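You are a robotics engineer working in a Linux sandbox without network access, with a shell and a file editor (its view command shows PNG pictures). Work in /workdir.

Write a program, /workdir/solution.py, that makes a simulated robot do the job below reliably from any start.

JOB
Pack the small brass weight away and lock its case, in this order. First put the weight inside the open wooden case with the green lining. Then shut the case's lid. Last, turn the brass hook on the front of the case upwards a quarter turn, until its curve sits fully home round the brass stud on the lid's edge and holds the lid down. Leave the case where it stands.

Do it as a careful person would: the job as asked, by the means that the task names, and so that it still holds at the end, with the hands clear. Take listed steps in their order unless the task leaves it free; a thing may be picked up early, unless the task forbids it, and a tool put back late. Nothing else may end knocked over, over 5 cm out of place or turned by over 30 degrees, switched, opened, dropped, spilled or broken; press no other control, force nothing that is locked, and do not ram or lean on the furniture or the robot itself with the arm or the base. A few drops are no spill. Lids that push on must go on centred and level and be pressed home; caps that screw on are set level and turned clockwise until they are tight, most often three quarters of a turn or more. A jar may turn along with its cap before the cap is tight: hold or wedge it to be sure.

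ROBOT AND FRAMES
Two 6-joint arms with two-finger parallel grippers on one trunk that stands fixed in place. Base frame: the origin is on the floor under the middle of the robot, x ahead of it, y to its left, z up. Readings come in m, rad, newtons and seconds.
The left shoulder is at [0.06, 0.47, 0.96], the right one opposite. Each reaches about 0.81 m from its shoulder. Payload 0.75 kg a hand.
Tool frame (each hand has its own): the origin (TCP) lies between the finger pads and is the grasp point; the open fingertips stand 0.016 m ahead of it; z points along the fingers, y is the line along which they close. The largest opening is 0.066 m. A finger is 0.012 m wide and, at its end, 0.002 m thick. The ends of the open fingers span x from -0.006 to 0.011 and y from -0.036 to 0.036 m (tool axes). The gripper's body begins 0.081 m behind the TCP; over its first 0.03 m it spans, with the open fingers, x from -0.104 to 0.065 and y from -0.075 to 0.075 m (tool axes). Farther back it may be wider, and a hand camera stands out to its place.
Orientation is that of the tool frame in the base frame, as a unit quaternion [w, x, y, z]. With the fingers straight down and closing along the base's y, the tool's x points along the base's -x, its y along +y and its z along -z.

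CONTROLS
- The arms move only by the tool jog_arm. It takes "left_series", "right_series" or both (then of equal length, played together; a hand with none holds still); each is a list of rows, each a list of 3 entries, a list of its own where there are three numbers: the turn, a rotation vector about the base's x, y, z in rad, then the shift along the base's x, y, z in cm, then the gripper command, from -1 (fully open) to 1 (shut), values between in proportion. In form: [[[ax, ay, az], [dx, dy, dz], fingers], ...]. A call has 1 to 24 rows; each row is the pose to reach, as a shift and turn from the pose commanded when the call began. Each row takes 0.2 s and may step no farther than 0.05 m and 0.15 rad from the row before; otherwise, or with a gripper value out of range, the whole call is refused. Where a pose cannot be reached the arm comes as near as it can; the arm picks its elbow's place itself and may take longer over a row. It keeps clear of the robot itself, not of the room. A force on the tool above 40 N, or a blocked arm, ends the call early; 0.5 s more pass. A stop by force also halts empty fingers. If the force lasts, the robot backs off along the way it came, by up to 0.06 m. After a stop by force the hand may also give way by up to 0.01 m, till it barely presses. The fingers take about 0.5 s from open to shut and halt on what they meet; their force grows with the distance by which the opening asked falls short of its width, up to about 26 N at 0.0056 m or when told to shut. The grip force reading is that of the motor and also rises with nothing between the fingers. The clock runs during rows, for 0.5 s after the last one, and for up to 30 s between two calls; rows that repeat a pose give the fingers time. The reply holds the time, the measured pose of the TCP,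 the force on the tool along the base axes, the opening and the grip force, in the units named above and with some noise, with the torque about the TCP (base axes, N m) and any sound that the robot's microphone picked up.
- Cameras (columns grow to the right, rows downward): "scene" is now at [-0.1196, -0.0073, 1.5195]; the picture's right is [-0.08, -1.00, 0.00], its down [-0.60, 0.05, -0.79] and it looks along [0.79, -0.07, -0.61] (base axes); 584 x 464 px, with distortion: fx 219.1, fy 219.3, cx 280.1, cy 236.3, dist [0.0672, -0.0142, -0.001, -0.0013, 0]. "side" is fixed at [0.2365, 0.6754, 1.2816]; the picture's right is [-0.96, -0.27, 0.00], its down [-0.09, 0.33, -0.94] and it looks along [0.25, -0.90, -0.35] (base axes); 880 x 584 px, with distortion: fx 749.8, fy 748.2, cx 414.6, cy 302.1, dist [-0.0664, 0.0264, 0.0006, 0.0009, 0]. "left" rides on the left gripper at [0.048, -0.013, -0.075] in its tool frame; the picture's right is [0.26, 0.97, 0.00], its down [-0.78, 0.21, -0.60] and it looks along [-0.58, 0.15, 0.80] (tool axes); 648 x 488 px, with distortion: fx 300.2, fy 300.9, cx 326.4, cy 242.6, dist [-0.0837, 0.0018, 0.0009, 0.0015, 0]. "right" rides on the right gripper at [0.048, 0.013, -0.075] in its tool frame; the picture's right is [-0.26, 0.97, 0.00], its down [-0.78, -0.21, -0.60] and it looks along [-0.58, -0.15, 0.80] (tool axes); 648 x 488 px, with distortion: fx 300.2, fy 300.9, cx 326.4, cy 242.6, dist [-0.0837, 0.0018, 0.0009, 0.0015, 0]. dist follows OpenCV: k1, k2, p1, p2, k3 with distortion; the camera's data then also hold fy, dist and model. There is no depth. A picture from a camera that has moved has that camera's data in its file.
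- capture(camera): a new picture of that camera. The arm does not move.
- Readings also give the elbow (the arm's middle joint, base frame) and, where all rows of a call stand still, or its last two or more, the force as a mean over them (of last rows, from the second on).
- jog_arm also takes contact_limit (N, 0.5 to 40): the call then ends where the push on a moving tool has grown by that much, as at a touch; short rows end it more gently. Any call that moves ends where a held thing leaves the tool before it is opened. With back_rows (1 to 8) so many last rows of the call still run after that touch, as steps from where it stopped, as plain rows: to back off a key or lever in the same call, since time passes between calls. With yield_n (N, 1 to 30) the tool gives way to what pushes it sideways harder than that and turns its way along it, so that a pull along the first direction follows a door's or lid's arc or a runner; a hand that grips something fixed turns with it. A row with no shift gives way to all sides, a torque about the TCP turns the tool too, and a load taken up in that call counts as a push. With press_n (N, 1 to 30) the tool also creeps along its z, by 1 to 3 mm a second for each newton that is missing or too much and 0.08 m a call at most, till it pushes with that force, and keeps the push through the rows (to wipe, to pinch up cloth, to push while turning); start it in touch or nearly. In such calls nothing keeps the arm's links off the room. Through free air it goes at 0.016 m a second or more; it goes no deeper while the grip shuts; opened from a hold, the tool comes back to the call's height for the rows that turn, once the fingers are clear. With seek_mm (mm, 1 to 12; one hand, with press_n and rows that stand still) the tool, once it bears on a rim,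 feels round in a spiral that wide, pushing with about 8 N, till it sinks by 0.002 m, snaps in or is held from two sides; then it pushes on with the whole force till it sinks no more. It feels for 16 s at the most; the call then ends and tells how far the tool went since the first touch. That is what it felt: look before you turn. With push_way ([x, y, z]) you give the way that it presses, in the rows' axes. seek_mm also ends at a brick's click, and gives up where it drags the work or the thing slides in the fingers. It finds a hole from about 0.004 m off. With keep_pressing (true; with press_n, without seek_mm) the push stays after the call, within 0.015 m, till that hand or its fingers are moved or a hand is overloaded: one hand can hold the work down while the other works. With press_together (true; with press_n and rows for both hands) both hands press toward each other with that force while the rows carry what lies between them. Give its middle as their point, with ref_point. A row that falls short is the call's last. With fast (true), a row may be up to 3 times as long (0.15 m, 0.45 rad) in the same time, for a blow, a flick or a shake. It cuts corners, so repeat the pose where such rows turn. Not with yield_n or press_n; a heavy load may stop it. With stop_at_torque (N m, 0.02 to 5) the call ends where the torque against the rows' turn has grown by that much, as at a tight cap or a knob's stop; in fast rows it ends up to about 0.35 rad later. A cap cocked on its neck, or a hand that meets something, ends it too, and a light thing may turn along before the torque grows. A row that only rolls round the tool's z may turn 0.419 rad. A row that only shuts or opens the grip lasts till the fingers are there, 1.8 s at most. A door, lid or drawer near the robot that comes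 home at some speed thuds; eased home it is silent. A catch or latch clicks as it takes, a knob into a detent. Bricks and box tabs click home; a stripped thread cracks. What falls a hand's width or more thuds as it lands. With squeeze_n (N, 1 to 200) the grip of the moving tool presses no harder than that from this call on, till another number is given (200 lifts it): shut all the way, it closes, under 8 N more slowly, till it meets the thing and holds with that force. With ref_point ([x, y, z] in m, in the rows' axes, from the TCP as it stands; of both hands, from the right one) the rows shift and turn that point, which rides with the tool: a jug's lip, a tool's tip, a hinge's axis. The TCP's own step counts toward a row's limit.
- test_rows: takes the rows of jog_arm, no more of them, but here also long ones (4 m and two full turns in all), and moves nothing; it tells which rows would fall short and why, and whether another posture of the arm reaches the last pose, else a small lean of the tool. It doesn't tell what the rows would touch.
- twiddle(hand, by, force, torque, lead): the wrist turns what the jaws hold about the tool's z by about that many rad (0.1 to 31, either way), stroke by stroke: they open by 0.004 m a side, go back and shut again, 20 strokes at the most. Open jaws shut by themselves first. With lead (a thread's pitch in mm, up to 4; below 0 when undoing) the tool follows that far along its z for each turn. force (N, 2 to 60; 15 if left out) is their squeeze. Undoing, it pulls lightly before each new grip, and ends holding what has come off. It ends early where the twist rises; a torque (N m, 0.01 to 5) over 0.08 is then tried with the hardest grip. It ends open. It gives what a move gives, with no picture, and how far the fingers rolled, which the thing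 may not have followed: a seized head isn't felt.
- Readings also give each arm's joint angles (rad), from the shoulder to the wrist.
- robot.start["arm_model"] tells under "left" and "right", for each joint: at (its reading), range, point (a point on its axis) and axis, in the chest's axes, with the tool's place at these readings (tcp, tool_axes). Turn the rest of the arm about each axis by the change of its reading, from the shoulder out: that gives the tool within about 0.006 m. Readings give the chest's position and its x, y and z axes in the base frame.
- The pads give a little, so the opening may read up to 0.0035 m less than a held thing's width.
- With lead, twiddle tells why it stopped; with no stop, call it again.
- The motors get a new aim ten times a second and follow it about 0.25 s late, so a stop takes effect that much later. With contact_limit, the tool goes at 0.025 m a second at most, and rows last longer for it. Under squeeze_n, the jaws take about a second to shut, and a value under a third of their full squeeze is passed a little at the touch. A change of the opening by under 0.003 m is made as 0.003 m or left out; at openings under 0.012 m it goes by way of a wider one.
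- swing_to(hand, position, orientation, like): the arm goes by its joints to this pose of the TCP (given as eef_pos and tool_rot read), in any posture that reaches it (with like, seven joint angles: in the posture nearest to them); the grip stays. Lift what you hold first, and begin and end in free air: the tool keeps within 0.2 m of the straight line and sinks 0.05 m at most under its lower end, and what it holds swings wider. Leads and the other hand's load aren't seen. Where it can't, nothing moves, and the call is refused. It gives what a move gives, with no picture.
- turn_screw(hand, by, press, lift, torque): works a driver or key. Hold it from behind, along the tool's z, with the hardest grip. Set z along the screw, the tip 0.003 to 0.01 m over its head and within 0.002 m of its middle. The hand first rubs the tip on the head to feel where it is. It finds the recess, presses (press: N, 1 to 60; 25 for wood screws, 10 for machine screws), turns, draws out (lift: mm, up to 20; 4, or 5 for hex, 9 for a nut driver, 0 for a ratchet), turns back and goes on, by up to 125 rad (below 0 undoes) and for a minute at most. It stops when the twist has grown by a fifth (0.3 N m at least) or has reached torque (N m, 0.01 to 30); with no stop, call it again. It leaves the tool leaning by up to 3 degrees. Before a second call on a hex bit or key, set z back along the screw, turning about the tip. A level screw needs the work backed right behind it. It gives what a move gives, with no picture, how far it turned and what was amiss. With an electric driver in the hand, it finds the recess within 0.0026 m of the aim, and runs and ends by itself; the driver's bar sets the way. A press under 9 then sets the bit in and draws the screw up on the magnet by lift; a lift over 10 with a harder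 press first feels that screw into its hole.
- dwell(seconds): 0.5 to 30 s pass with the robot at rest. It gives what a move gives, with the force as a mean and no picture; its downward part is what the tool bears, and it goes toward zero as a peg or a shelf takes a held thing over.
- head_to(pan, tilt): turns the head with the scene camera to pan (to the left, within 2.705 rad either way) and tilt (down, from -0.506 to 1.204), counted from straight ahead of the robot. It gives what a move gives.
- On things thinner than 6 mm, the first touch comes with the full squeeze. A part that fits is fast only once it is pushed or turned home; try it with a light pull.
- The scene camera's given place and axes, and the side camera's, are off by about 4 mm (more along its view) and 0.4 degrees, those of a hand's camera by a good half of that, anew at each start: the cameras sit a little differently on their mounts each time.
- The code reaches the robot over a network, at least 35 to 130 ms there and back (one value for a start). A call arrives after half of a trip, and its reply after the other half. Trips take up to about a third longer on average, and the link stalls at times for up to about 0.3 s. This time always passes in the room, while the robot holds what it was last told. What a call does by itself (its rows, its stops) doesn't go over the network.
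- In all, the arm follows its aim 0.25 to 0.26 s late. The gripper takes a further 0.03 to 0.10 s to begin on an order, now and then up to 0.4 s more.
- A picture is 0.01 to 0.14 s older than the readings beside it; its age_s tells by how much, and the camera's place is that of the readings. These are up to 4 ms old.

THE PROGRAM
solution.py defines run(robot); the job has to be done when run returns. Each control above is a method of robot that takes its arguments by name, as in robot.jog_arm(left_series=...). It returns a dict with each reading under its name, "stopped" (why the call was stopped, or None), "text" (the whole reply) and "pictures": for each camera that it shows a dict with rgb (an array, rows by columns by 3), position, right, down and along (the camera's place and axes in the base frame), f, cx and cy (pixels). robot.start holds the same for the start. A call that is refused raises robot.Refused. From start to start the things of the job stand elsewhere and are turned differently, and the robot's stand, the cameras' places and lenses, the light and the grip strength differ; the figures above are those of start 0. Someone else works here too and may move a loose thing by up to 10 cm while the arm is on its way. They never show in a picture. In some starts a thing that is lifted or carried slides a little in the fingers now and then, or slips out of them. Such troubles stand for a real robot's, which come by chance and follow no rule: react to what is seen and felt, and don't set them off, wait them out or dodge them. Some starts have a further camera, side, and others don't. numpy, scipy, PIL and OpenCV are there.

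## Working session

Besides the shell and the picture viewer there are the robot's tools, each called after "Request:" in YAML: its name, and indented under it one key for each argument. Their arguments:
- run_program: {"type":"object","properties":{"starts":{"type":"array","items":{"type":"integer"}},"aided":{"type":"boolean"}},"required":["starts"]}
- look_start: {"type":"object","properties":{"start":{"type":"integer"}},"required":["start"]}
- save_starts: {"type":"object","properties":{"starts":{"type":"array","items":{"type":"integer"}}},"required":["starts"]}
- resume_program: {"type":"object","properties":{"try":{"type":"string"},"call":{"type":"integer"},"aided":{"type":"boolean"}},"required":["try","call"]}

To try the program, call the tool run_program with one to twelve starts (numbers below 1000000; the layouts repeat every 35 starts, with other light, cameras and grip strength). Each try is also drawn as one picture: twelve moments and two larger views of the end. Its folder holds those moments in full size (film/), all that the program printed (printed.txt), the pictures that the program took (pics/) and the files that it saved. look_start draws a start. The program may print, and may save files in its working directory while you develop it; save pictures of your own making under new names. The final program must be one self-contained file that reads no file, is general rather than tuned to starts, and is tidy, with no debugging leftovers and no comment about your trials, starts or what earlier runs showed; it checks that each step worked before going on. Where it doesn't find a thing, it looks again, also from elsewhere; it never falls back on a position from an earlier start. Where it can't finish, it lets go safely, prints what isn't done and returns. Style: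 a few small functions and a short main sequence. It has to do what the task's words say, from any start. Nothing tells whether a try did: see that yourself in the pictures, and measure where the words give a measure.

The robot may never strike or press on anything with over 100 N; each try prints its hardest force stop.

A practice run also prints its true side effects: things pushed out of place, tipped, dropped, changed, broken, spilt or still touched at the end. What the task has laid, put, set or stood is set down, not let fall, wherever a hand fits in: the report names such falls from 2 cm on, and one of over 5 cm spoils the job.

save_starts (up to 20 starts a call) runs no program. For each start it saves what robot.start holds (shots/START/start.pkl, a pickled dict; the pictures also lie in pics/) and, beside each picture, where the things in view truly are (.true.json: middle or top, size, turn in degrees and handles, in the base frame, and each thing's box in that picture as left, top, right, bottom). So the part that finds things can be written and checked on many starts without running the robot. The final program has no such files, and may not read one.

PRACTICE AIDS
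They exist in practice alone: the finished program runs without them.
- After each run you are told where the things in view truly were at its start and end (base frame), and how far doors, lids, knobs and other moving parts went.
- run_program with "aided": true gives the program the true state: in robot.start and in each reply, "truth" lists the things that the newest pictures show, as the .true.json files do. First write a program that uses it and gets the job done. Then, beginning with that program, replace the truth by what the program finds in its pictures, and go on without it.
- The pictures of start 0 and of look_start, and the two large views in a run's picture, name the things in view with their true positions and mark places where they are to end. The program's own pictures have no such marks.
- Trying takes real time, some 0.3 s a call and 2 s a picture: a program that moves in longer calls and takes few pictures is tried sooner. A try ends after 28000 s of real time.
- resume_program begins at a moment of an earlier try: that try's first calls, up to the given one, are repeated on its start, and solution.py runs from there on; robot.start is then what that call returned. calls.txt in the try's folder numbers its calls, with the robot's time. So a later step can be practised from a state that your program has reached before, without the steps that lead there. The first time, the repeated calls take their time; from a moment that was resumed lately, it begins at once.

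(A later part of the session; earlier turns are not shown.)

View /workdir/v/a.png

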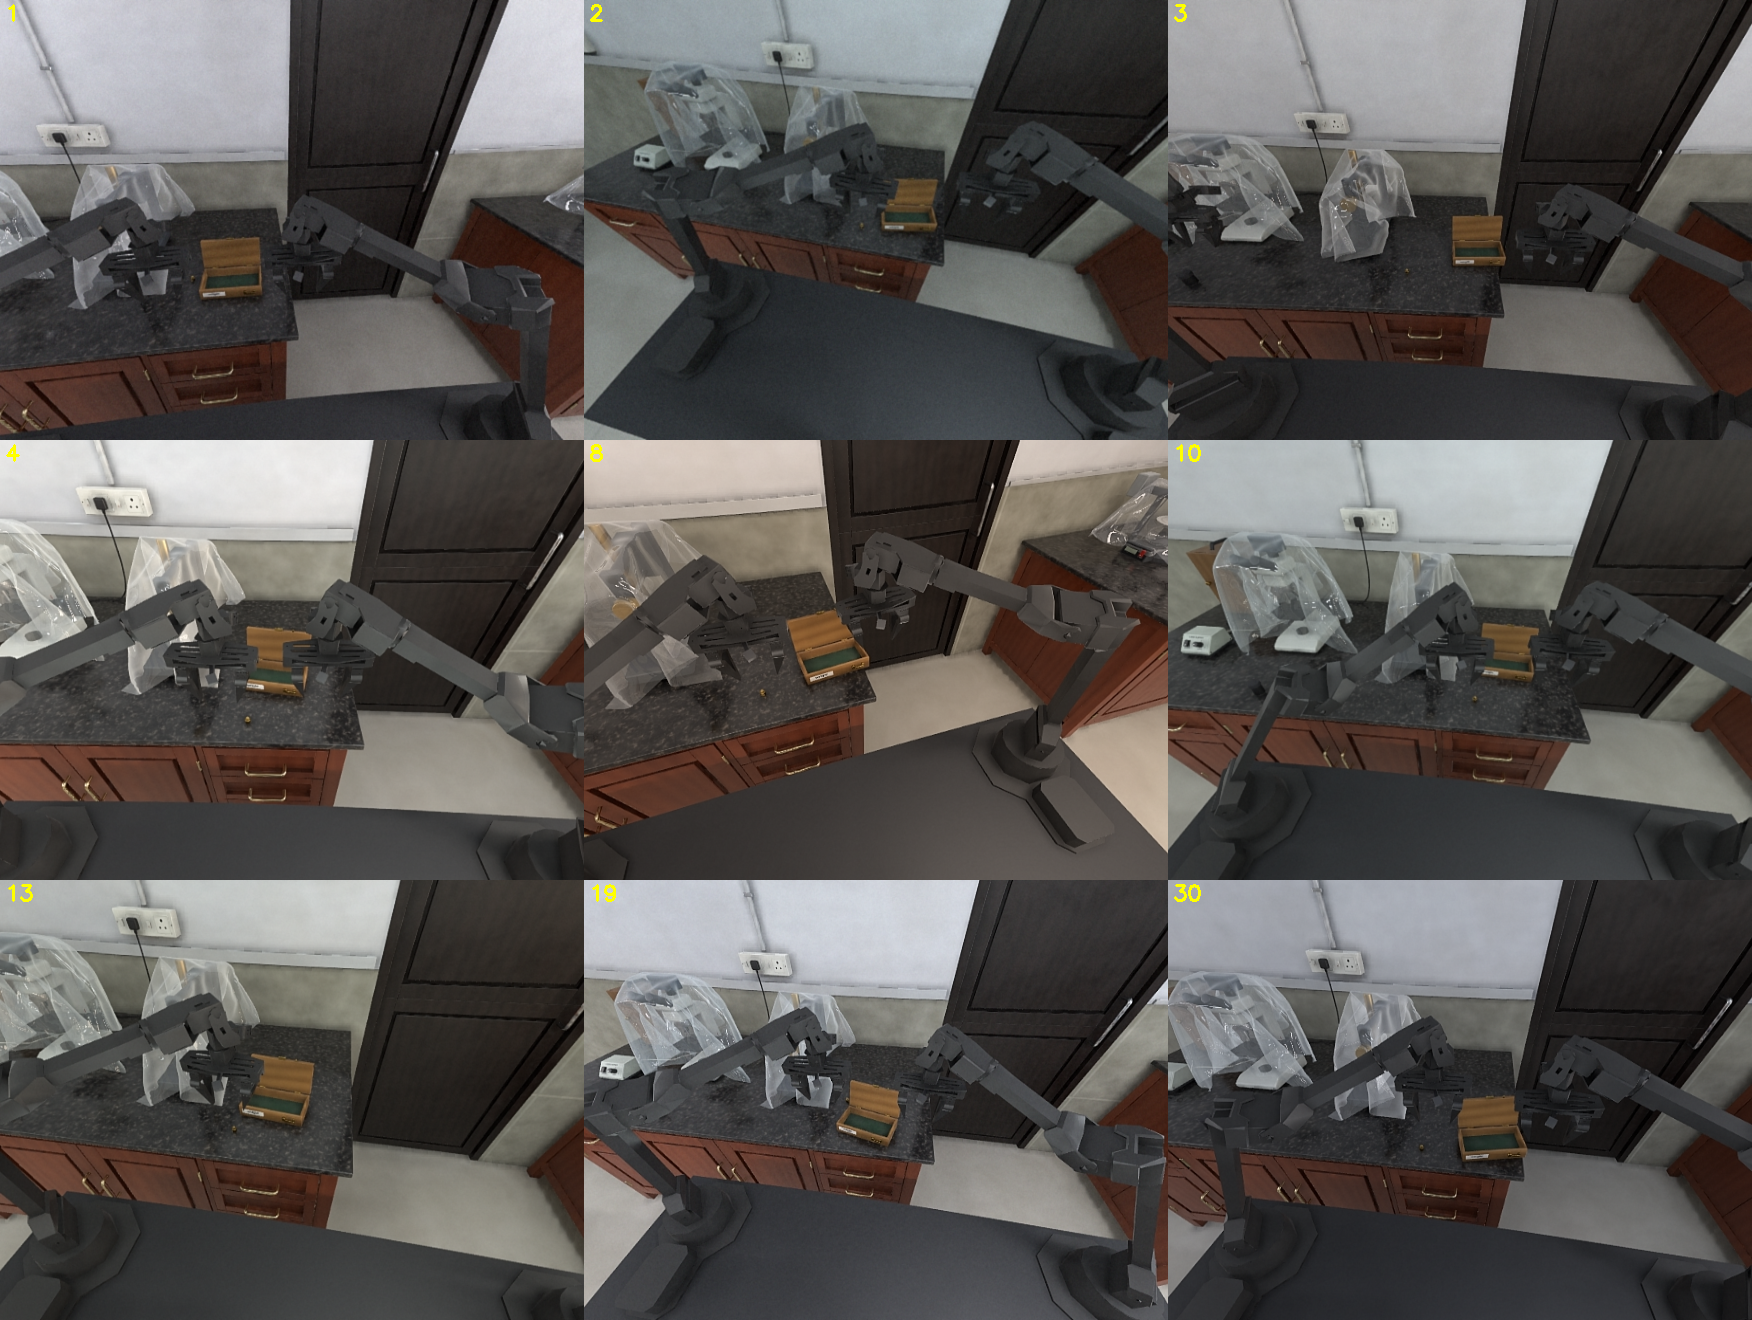

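View /workdir/v/b.png

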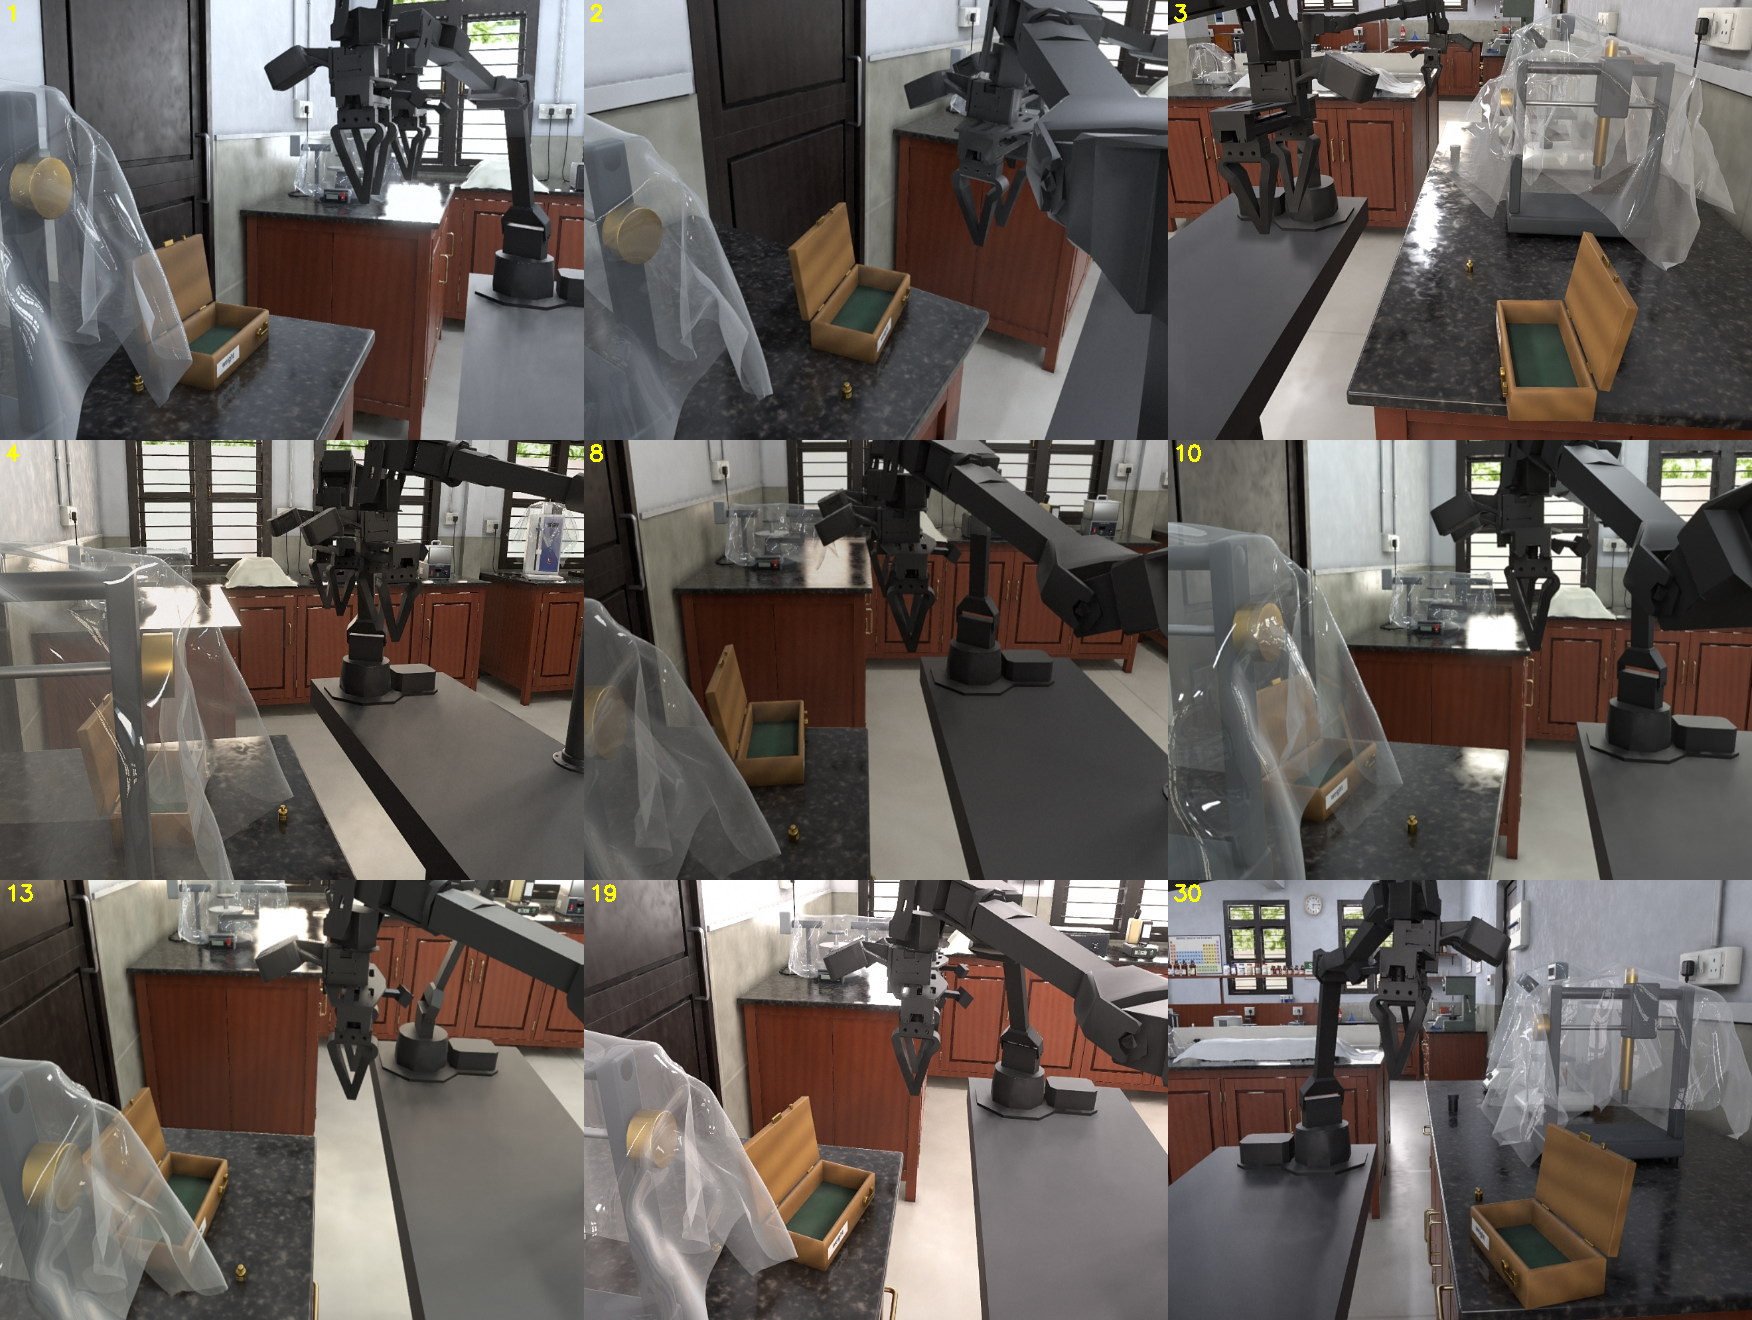

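View /workdir/v/c.png

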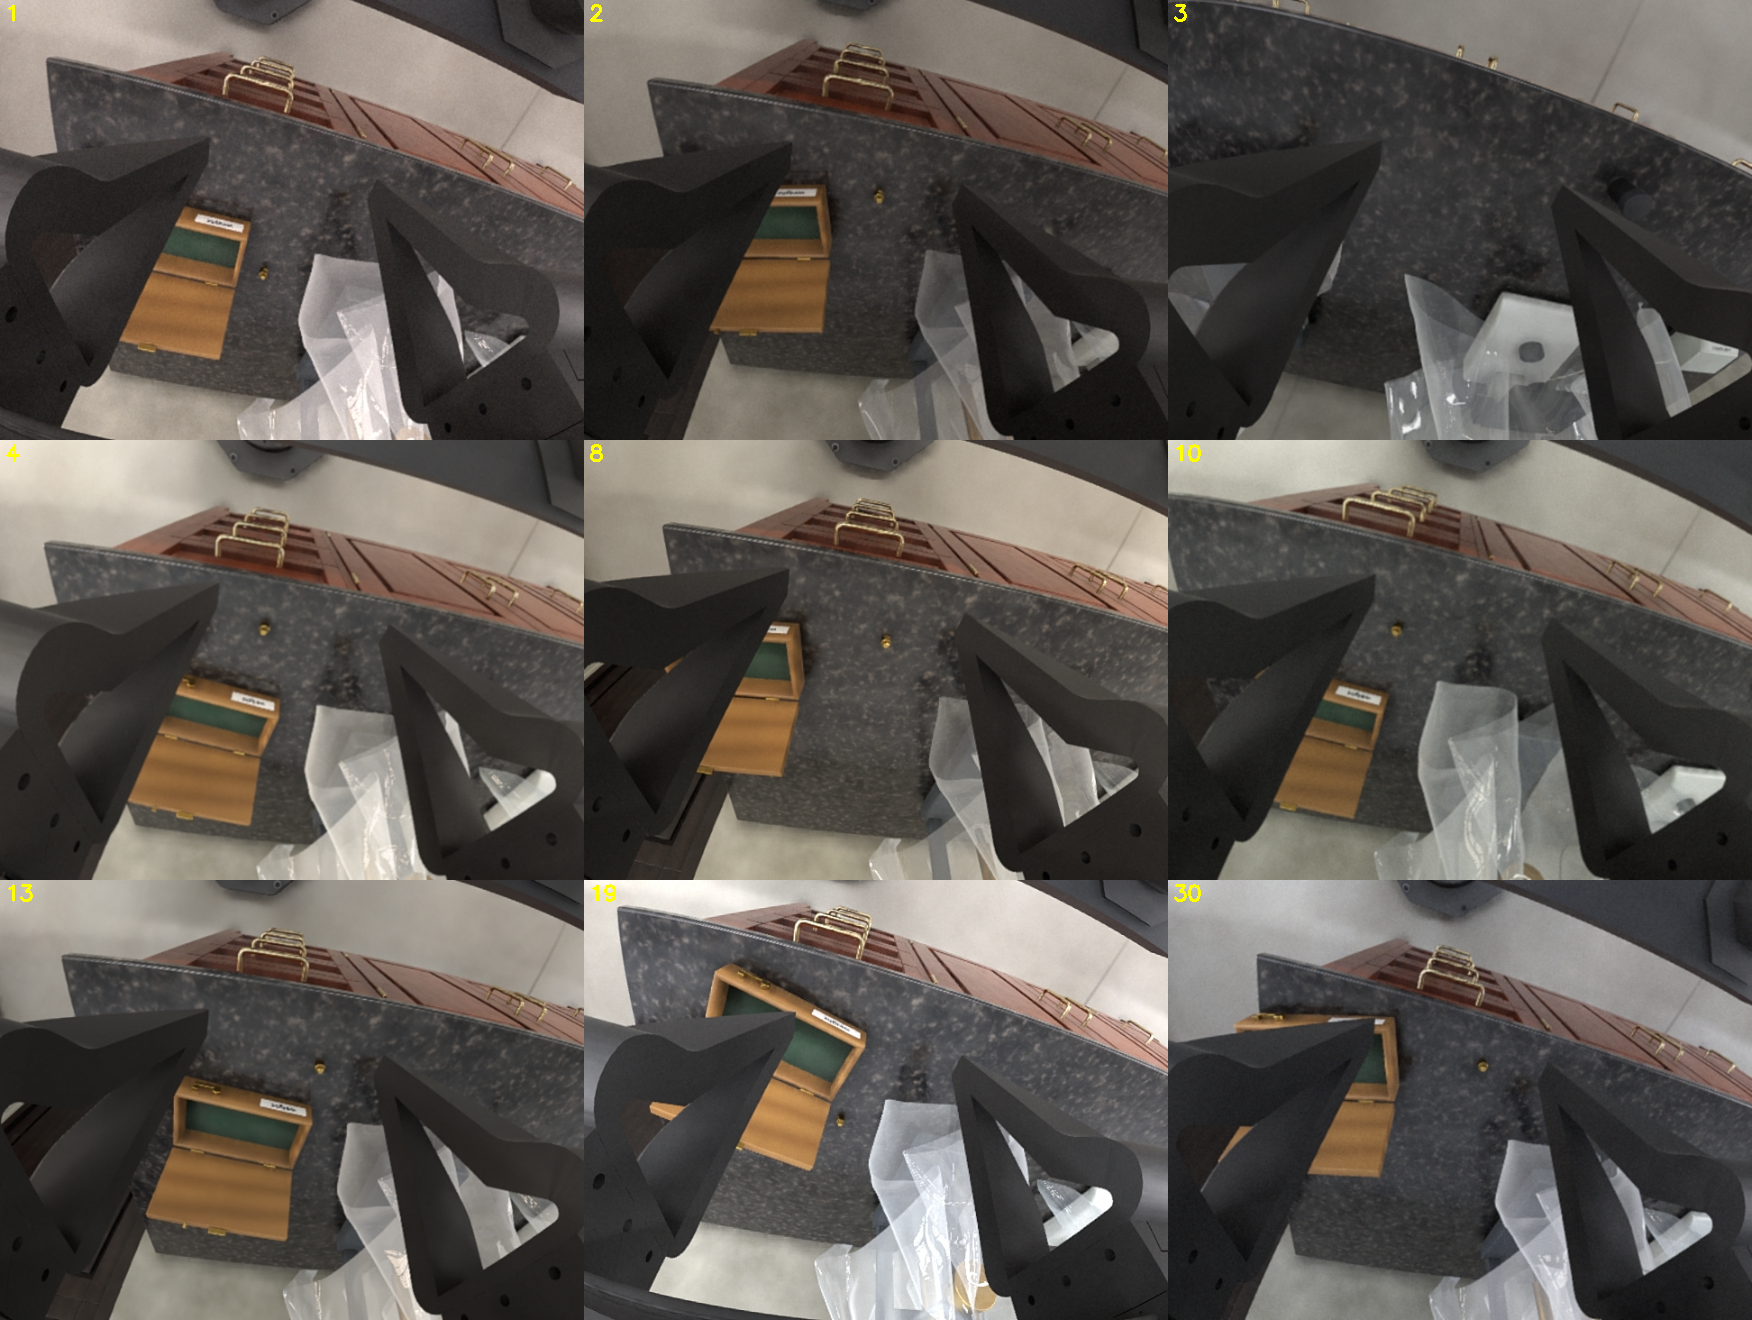

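```bash
cd /workdir; cat > z.py <<'E'
import json,pickle,numpy as np,cv2
ims=[]
for s in range(35):
    st=pickle.load(open(f'shots/{s}/start.pkl','rb'))
    p=st['pictures']['side']
    if p['position'][1]<0:
        T={t['name']:t for t in json.load(open(f'shots/{s}/pics/000_side.true.json'))['things']}
        b=T['weight case hook'].get('box')
        print(s,p['position'],b)
        if b:
            cx,cy=(b[0]+b[2])//2,(b[1]+b[3])//2
            im=cv2.getRectSubPix(p['rgb'],(80,80),(cx,cy))
            ims.append(cv2.resize(im[:,:,::-1],(400,400),interpolation=cv2.INTER_CUBIC))
    print(s,st['left_eef_pos'],st['left_tool_rot'],st['right_eef_pos'],st['right_tool_rot']) if abs(st['left_eef_pos'][1])>.3 or abs(st['right_eef_pos'][1])>.3 else 0
ims=ims[:8]
while len(ims)%4: ims.append(ims[0]*0)
cv2.imwrite('v/a.png',np.vstack([np.hstack(ims[i:i+4]) for i in range(0,len(ims),4)]))
E
python3 z.py; python3 - <<'E'
import importlib
for m in ['mujoco','matplotlib','skimage','sklearn','numba','torch']:
    try: importlib.import_module(m); print(m,'ok')
    except Exception as e: print(m,'no')
E
```

```text
3 [ 0.5145 -0.6542  1.2851] [500, 488, 512, 527]
3 [0.3556, 0.6862, 1.0983] [-0.016, 0.0, 1.0, -0.011] [0.2893, -0.2039, 1.1128] [-0.004, -0.002, 1.0, -0.003]
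6 [ 1.0052 -0.3335  1.3304] None
9 [ 0.1398 -0.7007  1.3078] [488, 471, 505, 505]
11 [ 0.2247 -0.6884  1.1555] [502, 497, 523, 530]
12 [ 0.1066 -0.6181  1.254 ] [510, 492, 544, 526]
13 [0.2958, 0.1962, 1.1125] [-0.002, 0.0, 1.0, 0.005] [0.3006, -0.4701, 1.1581] [-0.004, 0.001, 1.0, -0.001]
16 [ 0.3044 -0.7023  1.1551] [486, 484, 496, 516]
17 [ 0.229  -0.6232  1.3007] [519, 471, 540, 504]
20 [ 0.2901 -0.7018  1.2488] [497, 481, 513, 514]
21 [ 0.5628 -0.6524  1.2679] [477, 489, 488, 524]
23 [0.3048, 0.7418, 1.0998] [-0.012, 0.0, 1.0, -0.013] [0.278, -0.0831, 1.1114] [-0.003, 0.0, 1.0, -0.005]
27 [-0.2049 -0.5253  1.1786] [602, 429, 636, 452]
28 [ 0.1456 -0.672   1.1884] [497, 489, 515, 524]
30 [ 0.2757 -0.6809  1.1725] [502, 504, 528, 541]
32 [ 0.219  -0.6176  1.2042] [496, 477, 509, 508]
34 [ 0.3152 -0.7214  1.3227] [500, 464, 509, 497]
mujoco ok
matplotlib no
skimage no
sklearn no
numba no
torch no
```

View /workdir/v/a.png

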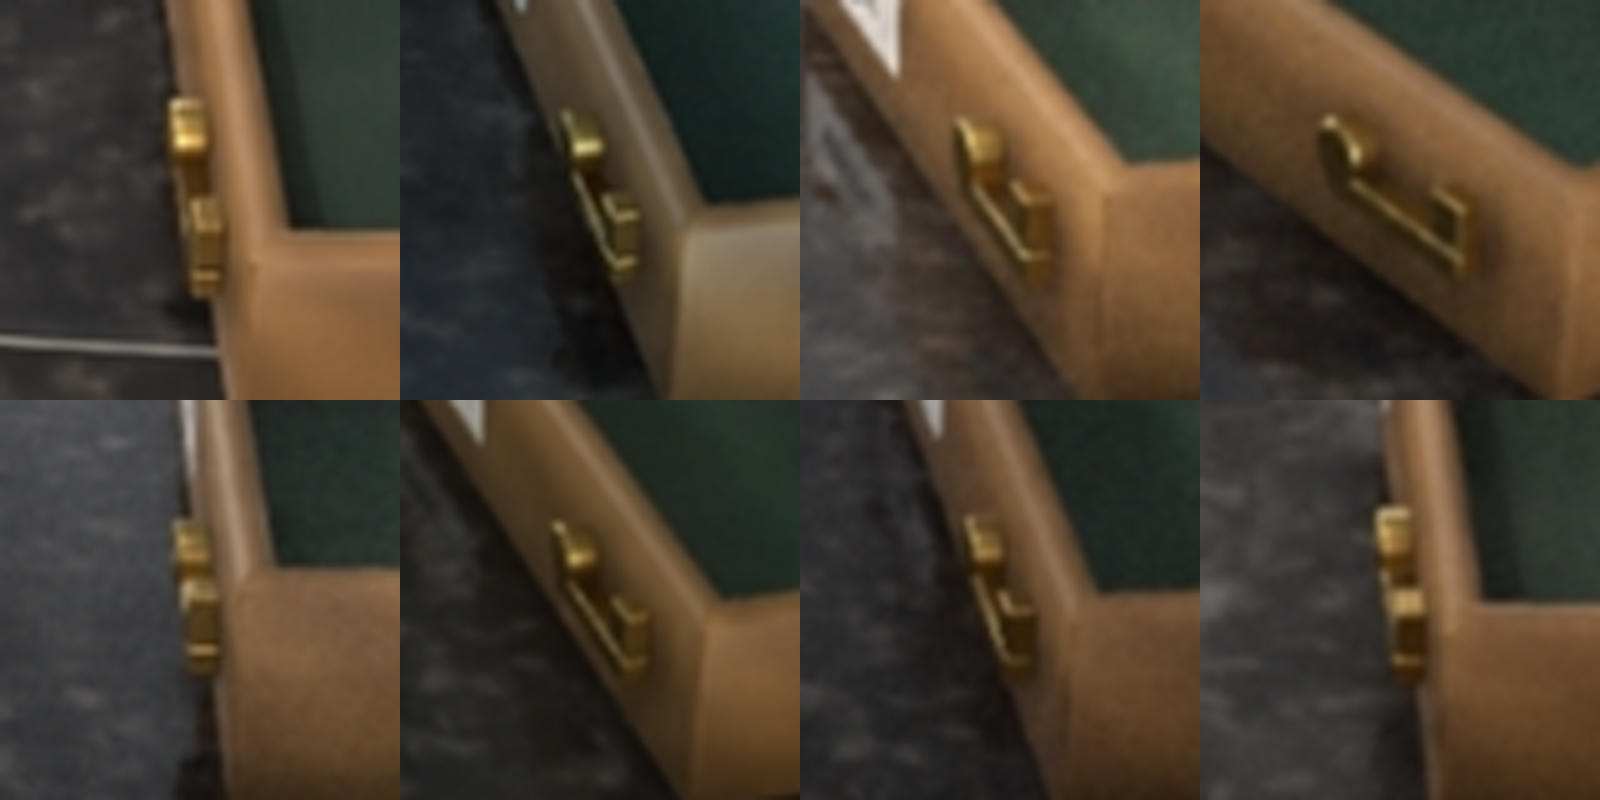

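```bash
cd /workdir; cat > dev.py <<'E'
import numpy as np, pickle, cv2
from scipy.spatial.transform import Rotation as Rot
np.set_printoptions(precision=4,suppress=True,linewidth=150)
def q2R(q): return Rot.from_quat([q[1],q[2],q[3],q[0]]).as_matrix()
def rv(v): return Rot.from_rotvec(v).as_matrix()
def toolR(tilt,yaw,roll=0):
    return rv([0,0,np.radians(yaw)])@rv([0,-np.radians(tilt),0])@np.diag([-1.,1,-1])@rv([0,0,np.radians(roll)])
class Dev:
    def __init__(s,robot):
        s.r=robot; s.last=robot.start; s.log=[]; s.grip={'left':-1,'right':-1}; s.n=0
    def pose(s,h): return np.array(s.last[h+'_eef_pos']),q2R(s.last[h+'_tool_rot'])
    def rec(s,rep,tag):
        s.last={**s.last,**rep}; s.log.append((tag,rep))
        return rep
    def jog(s,h,dp,dr=(0,0,0),grip=None,step=0.03,astep=0.12,hold=1,**k):
        if grip is not None: s.grip[h]=grip
        dp=np.array(dp,float);dr=np.array(dr,float)
        n=int(max(1,np.ceil(np.linalg.norm(dp)/step),np.ceil(np.linalg.norm(dr)/astep)))
        if n>23: 
            s.jog(h,dp/2,dr/2,grip,step,astep,hold,**k); return s.jog(h,dp/2,dr/2,grip,step,astep,hold,**k)
        rows=[[list(dr*i/n),list(100*dp*i/n),s.grip[h]] for i in range(1,n+1)]
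        rows+=[rows[-1]]*hold
        rep=s.r.jog_arm(**{h+'_series':rows},**k)
        s.rec(rep,'jog')
        if rep['stopped']: print('STOP',rep['stopped'])
        return rep
    def go(s,h,p,R,it=2,**k):
        for i in range(it):
            p0,R0=s.pose(h)
            s.jog(h,np.array(p)-p0,Rot.from_matrix(R@R0.T).as_rotvec(),**k)
            p1,R1=s.pose(h)
            print(h,'go',np.array(p),'err',(p1-p)*1000,np.degrees(Rot.from_matrix(R1@R.T).as_rotvec()),'F',s.last[h+'_wrist_force'],'t',s.last['time'])
    def cap(s,c):
        rep=s.r.capture(camera=c); s.rec(rep,'cap_'+c); return rep['pictures'][c]
    def save(s,name='log.pkl'): pickle.dump((s.r.start,s.log),open(name,'wb'))
E
cat > solution.py <<'E'
import sys; sys.path.insert(0,'/workdir')
from dev import *
def run(robot):
    d=Dev(robot)
    print(robot.start.get('truth'))
    rep=d.jog('left',[0,0.1,0.0]); print(rep['text'],list(rep),list(rep['pictures']))
    d.go('right',[0.38,0.0,1.0],toolR(10,0)); rep=d.cap('right'); print(d.log[-1][1]['text'],list(d.log[-1][1]))
    d.go('right',[0.42,0.0,0.95],toolR(20,0)); d.cap('right')
    d.go('right',[0.44,0.0,0.91],toolR(30,0)); d.cap('right'); d.cap('side')
    d.go('right',[0.455,0.0,0.895],toolR(40,0)); d.cap('right'); d.cap('side')
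    d.jog('right',[0,0,0],grip=1,hold=3); d.cap('right'); d.cap('side'); d.cap('scene')
    d.go('right',[0.52,0.03,1.0],toolR(20,0),grip=-1); d.cap('right');d.cap('side')
    d.save()
E
```

```text
(no output)
```

Request:
run_program:
  starts: [0]
  aided: true

```text
start 0: the program ran to its end; ended at 16 s after 23 calls; force stops 0; side effects: none; picture: runs/003_start0/film.png
truly, at the start (base frame, m): 20 gram weight middle [0.466, 0.151, 0.86], turned 46.0 degrees; weight case middle [0.55, 0.05, 0.872], turned -90.0 degrees; weight case lid middle [0.622, 0.05, 0.947], turned to 100.0 degrees (shut 0.0, open 100.0); weight case hook middle [0.491, -0.008, 0.873], turned to 90.0 degrees (shut 0.0, open 90.0); travelling microscope screw drum middle [0.554, 0.368, 1.12], turned to 0.0 degrees (shut 0.0, open 3600.0)
truly, at the end (base frame, m): 20 gram weight middle [0.466, 0.151, 0.86], turned 46.0 degrees; weight case middle [0.55, 0.05, 0.872], turned -90.0 degrees; weight case lid middle [0.622, 0.05, 0.947], turned to 100.0 degrees (shut 0.0, open 100.0); weight case hook middle [0.491, -0.008, 0.873], turned to 90.0 degrees (shut 0.0, open 90.0); microscope bench third top drawer middle [0.539, 0.109, 0.678], slid to 0.0 (shut 0.0, open 0.37); travelling microscope screw drum middle [0.554, 0.368, 1.12], turned to 0.0 degrees (shut 0.0, open 3600.0); microscope bench third upper drawer middle [0.539, 0.109, 0.517], slid to 0.0 (shut 0.0, open 0.37)
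truly, parts that move: weight case lid turns from 0 (shut) to 100 (open) degrees: 100 at the start, 100 to 100 on the way, 100 at the end; weight case hook turns from 0 (shut) to 90 (open) degrees: 90 at the start, 90 to 90 on the way, 90 at the end; travelling microscope screw drum turns from 0 (shut) to 3600 (open) degrees: 0 at the start, 0 to 0 on the way, 0 at the end; microscope bench third top drawer slides from 0 (shut) to 370 (open) mm: 0 at the start, 0 to 0 on the way, 0 at the end; microscope bench third upper drawer slides from 0 (shut) to 370 (open) mm: 0 at the start, 0 to 0 on the way, 0 at the end
.368, 1.12], 'handles': [[0.55, 0.368, 1.12]], 'moves': 'turns', 'axis': [-1.0, 0.0, 0.0], 'pivot': [0.56, 0.368, 1.12], 'now': 0.0, 'shut_open': [0.0, 3600.0]}]
time: 1.6
left_eef_pos: [0.2614, 0.2289, 1.1098]
left_tool_rot: [-0.01, 0.0, 1.0, 0.009]
left_wrist_force: [9.4, -12.5, 7.5]
left_torque: [0.37, 0.15, 0.02]
left_grip_width: 0.066
left_gripper_force: 0.1
left_joint angles: [0.873, -0.122, 0.0, 1.543, 0.003, 1.745, 0.873]
left_elbow: [0.0752, 0.4529, 1.2651]
right_eef_pos: [0.2654, -0.1173, 1.1127]
right_tool_rot: [-0.002, 0.0, 1.0, -0.004]
right_wrist_force: [-1.5, -3.8, -3.9]
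right_torque: [0.21, -0.1, -0.01]
right_grip_width: 0.066
right_gripper_force: 0.0
right_joint angles: [1.044, 0.201, 0.0, 1.133, 0.0, 1.815, 1.044]
right_elbow: [0.1189, -0.3681, 1.2421]
left joints allow a turn about the tool's z of: [3.84, -2.094]
chest position: [0.0002, -0.0, 0.9602]
chest axes: [[1.0, 0.0, 0.0], [0.0, 1.0, 0.0], [0.0, 0.0, 1.0]]
head pan, tilt: [-0.084, 0.653] ['stopped', 'text', 'time', 'left_eef_pos', 'left_tool_rot', 'left_wrist_force', 'left_torque', 'left_grip_width', 'left_gripper_force', 'left_joint angles', 'left_elbow', 'right_eef_pos', 'right_tool_rot', 'right_wrist_force', 'right_torque', 'right_grip_width', 'right_gripper_force', 'right_joint angles', 'right_elbow', "left joints allow a turn about the tool's z of", 'chest position', 'chest axes', 'head pan, tilt', 'truth', 'pictures'] []
right go [0.38 0.   1.  ] err [-2.3 -2.  -0.8] [0.561  0.13   0.1641] F [-19.0, -27.9, -10.8] t 3.7
right go [0.38 0.   1.  ] err [ 1.4 -0.   0.3] [-0.2283 -0.0983 -0.02  ] F [-16.6, -27.7, -9.9] t 4.7
taken ['stopped', 'text', 'taken', 'truth', 'pictures']
right go [0.42 0.   0.95] err [ -4.    0.5 -24.8] [-2.0578  1.5839  0.4517] F [19.4, 33.4, 2.6] t 6.1
right go [0.42 0.   0.95] err [ 1.4  0.3 -1. ] [-0.1129 -0.2816 -0.0199] F [12.8, 22.3, 1.1] t 7.0
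right go [0.44 0.   0.91] err [ 2.7 -2.5  3.3] [ 0.3913 -0.0178 -0.1324] F [16.6, 26.1, 0.2] t 8.3
right go [0.44 0.   0.91] err [-0.4 -1.1  1. ] [ 0.1917 -0.0178  0.17  ] F [15.5, 24.8, 0.1] t 9.2
right go [0.455 0.    0.895] err [-0.3  0.5  8.2] [ 0.3916 -0.495   0.2645] F [10.0, 18.0, 1.1] t 10.6
right go [0.455 0.    0.895] err [-0.5  0.7  6.7] [ 0.6068 -0.6025  0.3428] F [2.1, 2.0, 1.0] t 11.5
right go [0.52 0.03 1.  ] err [-35.4 -13.  -45.2] [  0.5851 -10.7414  -0.0134] F [-6.1, -7.9, 1.4] t 14.8
right go [0.52 0.03 1.  ] err [-35.8 -13.6 -46.3] [  0.7907 -10.1283   0.1394] F [-4.1, -5.4, 1.5] t 15.6
```

```bash
cd /workdir; ls -R runs/003_start0 | head -80; cat runs/003_start0/calls.txt | cut -c1-200; ls
```

```text
runs/003_start0:
calls.txt
film
film.png
log.pkl
pics
printed.txt
solution.py

runs/003_start0/film:
00_0s.png
01_0s.png
02_6s.png
03_6s.png
04_6s.png
05_12s.png
06_12s.png
07_14s.png
08_14s.png
09_14s.png
10_16s.png
11_16s.png

runs/003_start0/pics:
000_left.json
000_left.png
000_right.json
000_right.png
000_scene.json
000_scene.png
000_side.json
000_side.png
004_right.json
004_right.png
008_right.json
008_right.png
011_right.json
011_right.png
012_side.json
012_side.png
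016_right.json
016_right.png
017_side.json
017_side.png
019_right.json
019_right.png
020_side.json
020_side.png
021_scene.json
021_scene.png
024_right.json
024_right.png
025_side.json
025_side.png
1 1.6 s jog_arm
2 3.7 s jog_arm
3 4.7 s jog_arm
4 4.7 s capture
5 6.1 s jog_arm
6 7.0 s jog_arm
7 7.1 s capture
8 8.3 s jog_arm
9 9.2 s jog_arm
10 9.2 s capture
11 9.3 s capture
12 10.6 s jog_arm
13 11.5 s jog_arm
14 11.6 s capture
15 11.6 s capture
16 13.4 s jog_arm
17 13.4 s capture
18 13.5 s capture
19 13.5 s capture
20 14.8 s jog_arm
21 15.6 s jog_arm
22 15.6 s capture
23 15.6 s capture
__pycache__
dev.py
mont.py
pics
runs
shots
solution.py
start0
summ.py
v
z.py
```

View /workdir/runs/003_start0/film.png

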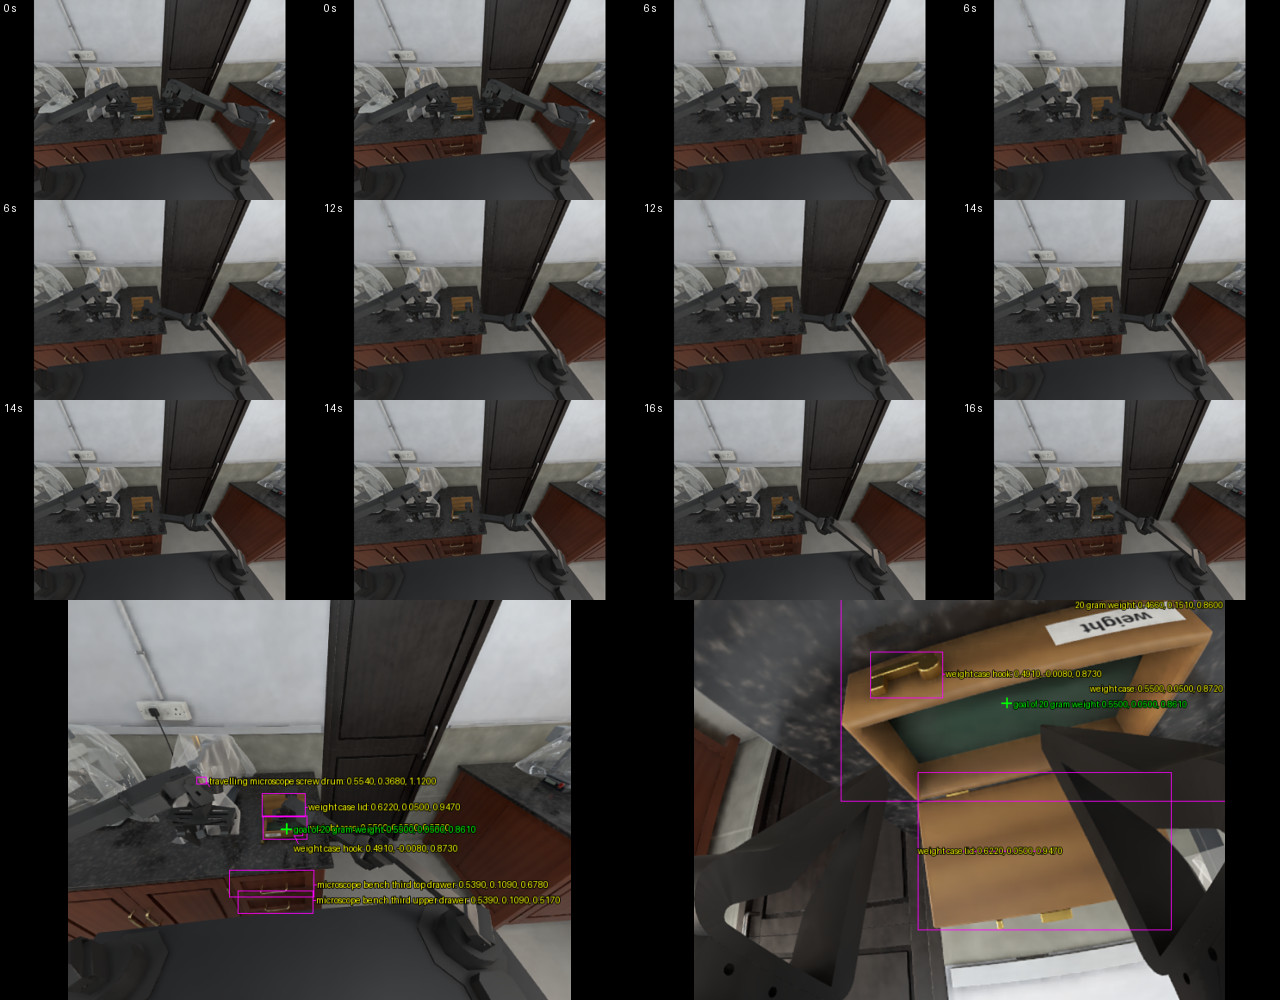

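```bash
cd /workdir; cat > m.py <<'E'
import sys,cv2,numpy as np
# usage: m.py out cols width files...
out,cols,w=sys.argv[1],int(sys.argv[2]),int(sys.argv[3]); ims=[]
for f in sys.argv[4:]:
    im=cv2.imread(f)
    if 'left' in f.split('/')[-1] or 'right' in f.split('/')[-1]: im=im[::-1,::-1]
    im=cv2.resize(im,(w,int(w*.753)),interpolation=cv2.INTER_AREA if w<im.shape[1] else cv2.INTER_CUBIC)
    cv2.putText(im,'/'.join(f.split('/')[-3:]).replace('pics/','').replace('.png',''),(5,15),0,0.45,(0,255,255),1); ims.append(im)
while len(ims)%cols: ims.append(ims[0]*0)
cv2.imwrite(out,np.vstack([np.hstack(ims[i:i+cols]) for i in range(0,len(ims),cols)]))
E
P=runs/003_start0/pics; python3 m.py v/a.png 3 648 $P/004_right.png $P/008_right.png $P/011_right.png $P/016_right.png $P/019_right.png $P/020_side.png
```

```text
(no output)
```

View /workdir/v/a.png

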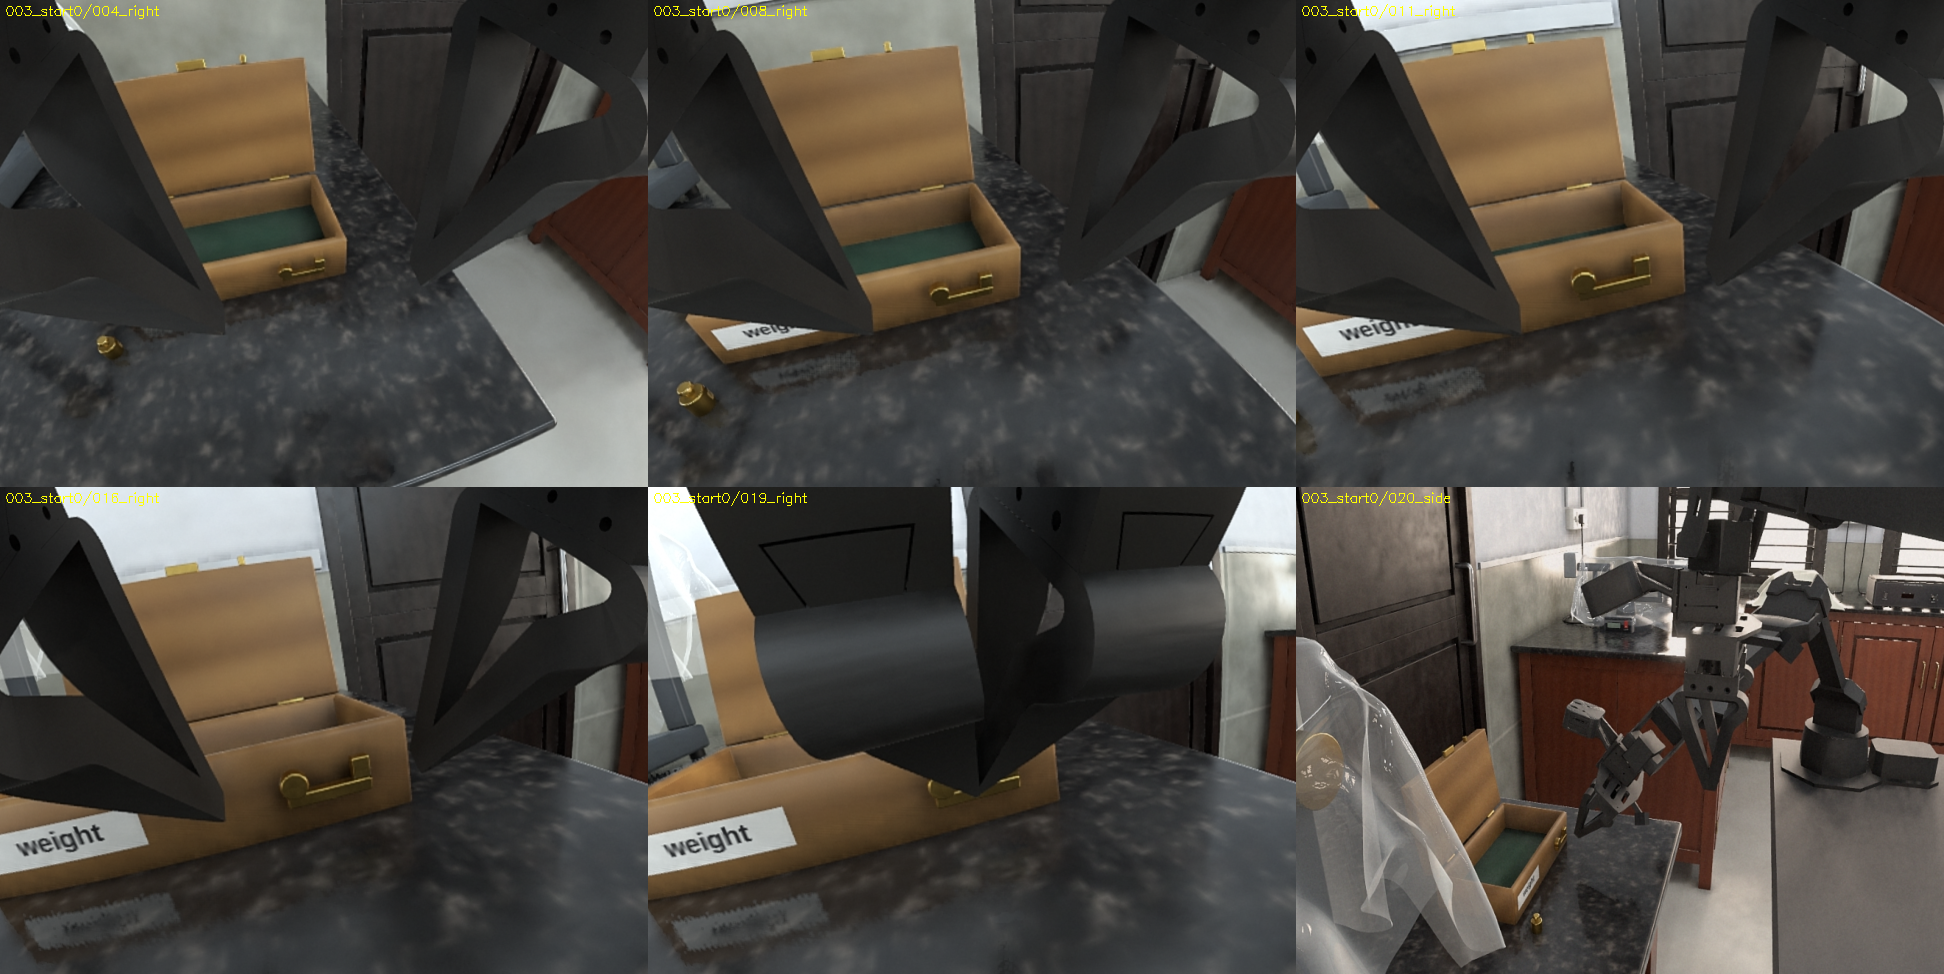

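```bash
cd /workdir; cat >> dev.py <<'E'
def proj(pic,P):
    P=np.atleast_2d(P)-pic['position']
    z=P@pic['along']; x=P@pic['right']/z; y=P@pic['down']/z
    k1,k2,p1,p2,k3=pic['dist']; r=x*x+y*y; g=1+k1*r+k2*r*r+k3*r**3
    return np.stack([pic['f']*(x*g+2*p1*x*y+p2*(r+2*x*x))+pic['cx'],pic['fy']*(y*g+p1*(r+2*y*y)+2*p2*x*y)+pic['cy']],-1)
def ortho(pic,O,U,V,ur,vr,res=0.00025,grid=0.01,gain=1):
    "resample picture on the plane O+uU+vV"
    us=np.arange(ur[0],ur[1],res);vs=np.arange(vr[1],vr[0],-res)
    uu,vv=np.meshgrid(us,vs)
    px=proj(pic,np.array(O)+uu.reshape(-1,1)*U+vv.reshape(-1,1)*V).reshape(*uu.shape,2).astype(np.float32)
    im=cv2.remap(pic['rgb'][:,:,::-1].copy(),px[...,0],px[...,1],cv2.INTER_CUBIC)
    im=(255*(im/255.)**(1/gain)).astype(np.uint8)
    o=im.copy()
    for g in np.arange(np.ceil(ur[0]/grid)*grid,ur[1],grid):
        i=int(round((g-ur[0])/res)); cv2.line(o,(i,0),(i,len(vs)),(0,255,255) if abs(g)<1e-6 else (0,200,0),1); 
    for g in np.arange(np.ceil(vr[0]/grid)*grid,vr[1],grid):
        i=int(round((vr[1]-g)/res)); cv2.line(o,(0,i),(len(us),i),(0,255,255) if abs(g)<1e-6 else (0,200,0),1)
    im=cv2.addWeighted(im,.7,o,.3,0)
    for k,g in enumerate(np.arange(np.ceil(ur[0]/grid)*grid,ur[1],grid)):
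        if round(g/grid)%2==0: cv2.putText(im,'%d'%round(g*1000),(int((g-ur[0])/res)-8,12),0,.38,(0,255,255),1)
    for k,g in enumerate(np.arange(np.ceil(vr[0]/grid)*grid,vr[1],grid)):
        if round(g/grid)%2==0: cv2.putText(im,'%d'%round(g*1000),(0,int((vr[1]-g)/res)+4),0,.38,(0,255,255),1)
    return im
E
cat > z.py <<'E'
from dev import *
ims=[]
for s,h in [(16,'right'),(11,'right'),(10,'left')]:
    st=pickle.load(open(f'shots/{s}/start.pkl','rb'))
    p=st['pictures']['side']; P=np.array(st[h+'_eef_pos']);R=q2R(st[h+'_tool_rot'])
    print(p['position'],P)
    sg=-1 if h=='right' else 1
    ims.append(ortho(p,P+R[:,1]*0.036*sg,R[:,0],-R[:,2],(-0.13,0.09),(-0.03,0.22),res=0.00035,gain=1.8))
cv2.imwrite('v/a.png',np.hstack(ims))
E
python3 z.py
```

```text
[ 0.3044 -0.7023  1.1551] [ 0.3146 -0.1634  1.112 ]
[ 0.2247 -0.6884  1.1555] [ 0.266  -0.117   1.1115]
[0.2852 0.6182 1.1825] [0.2879 0.0387 1.1101]
```

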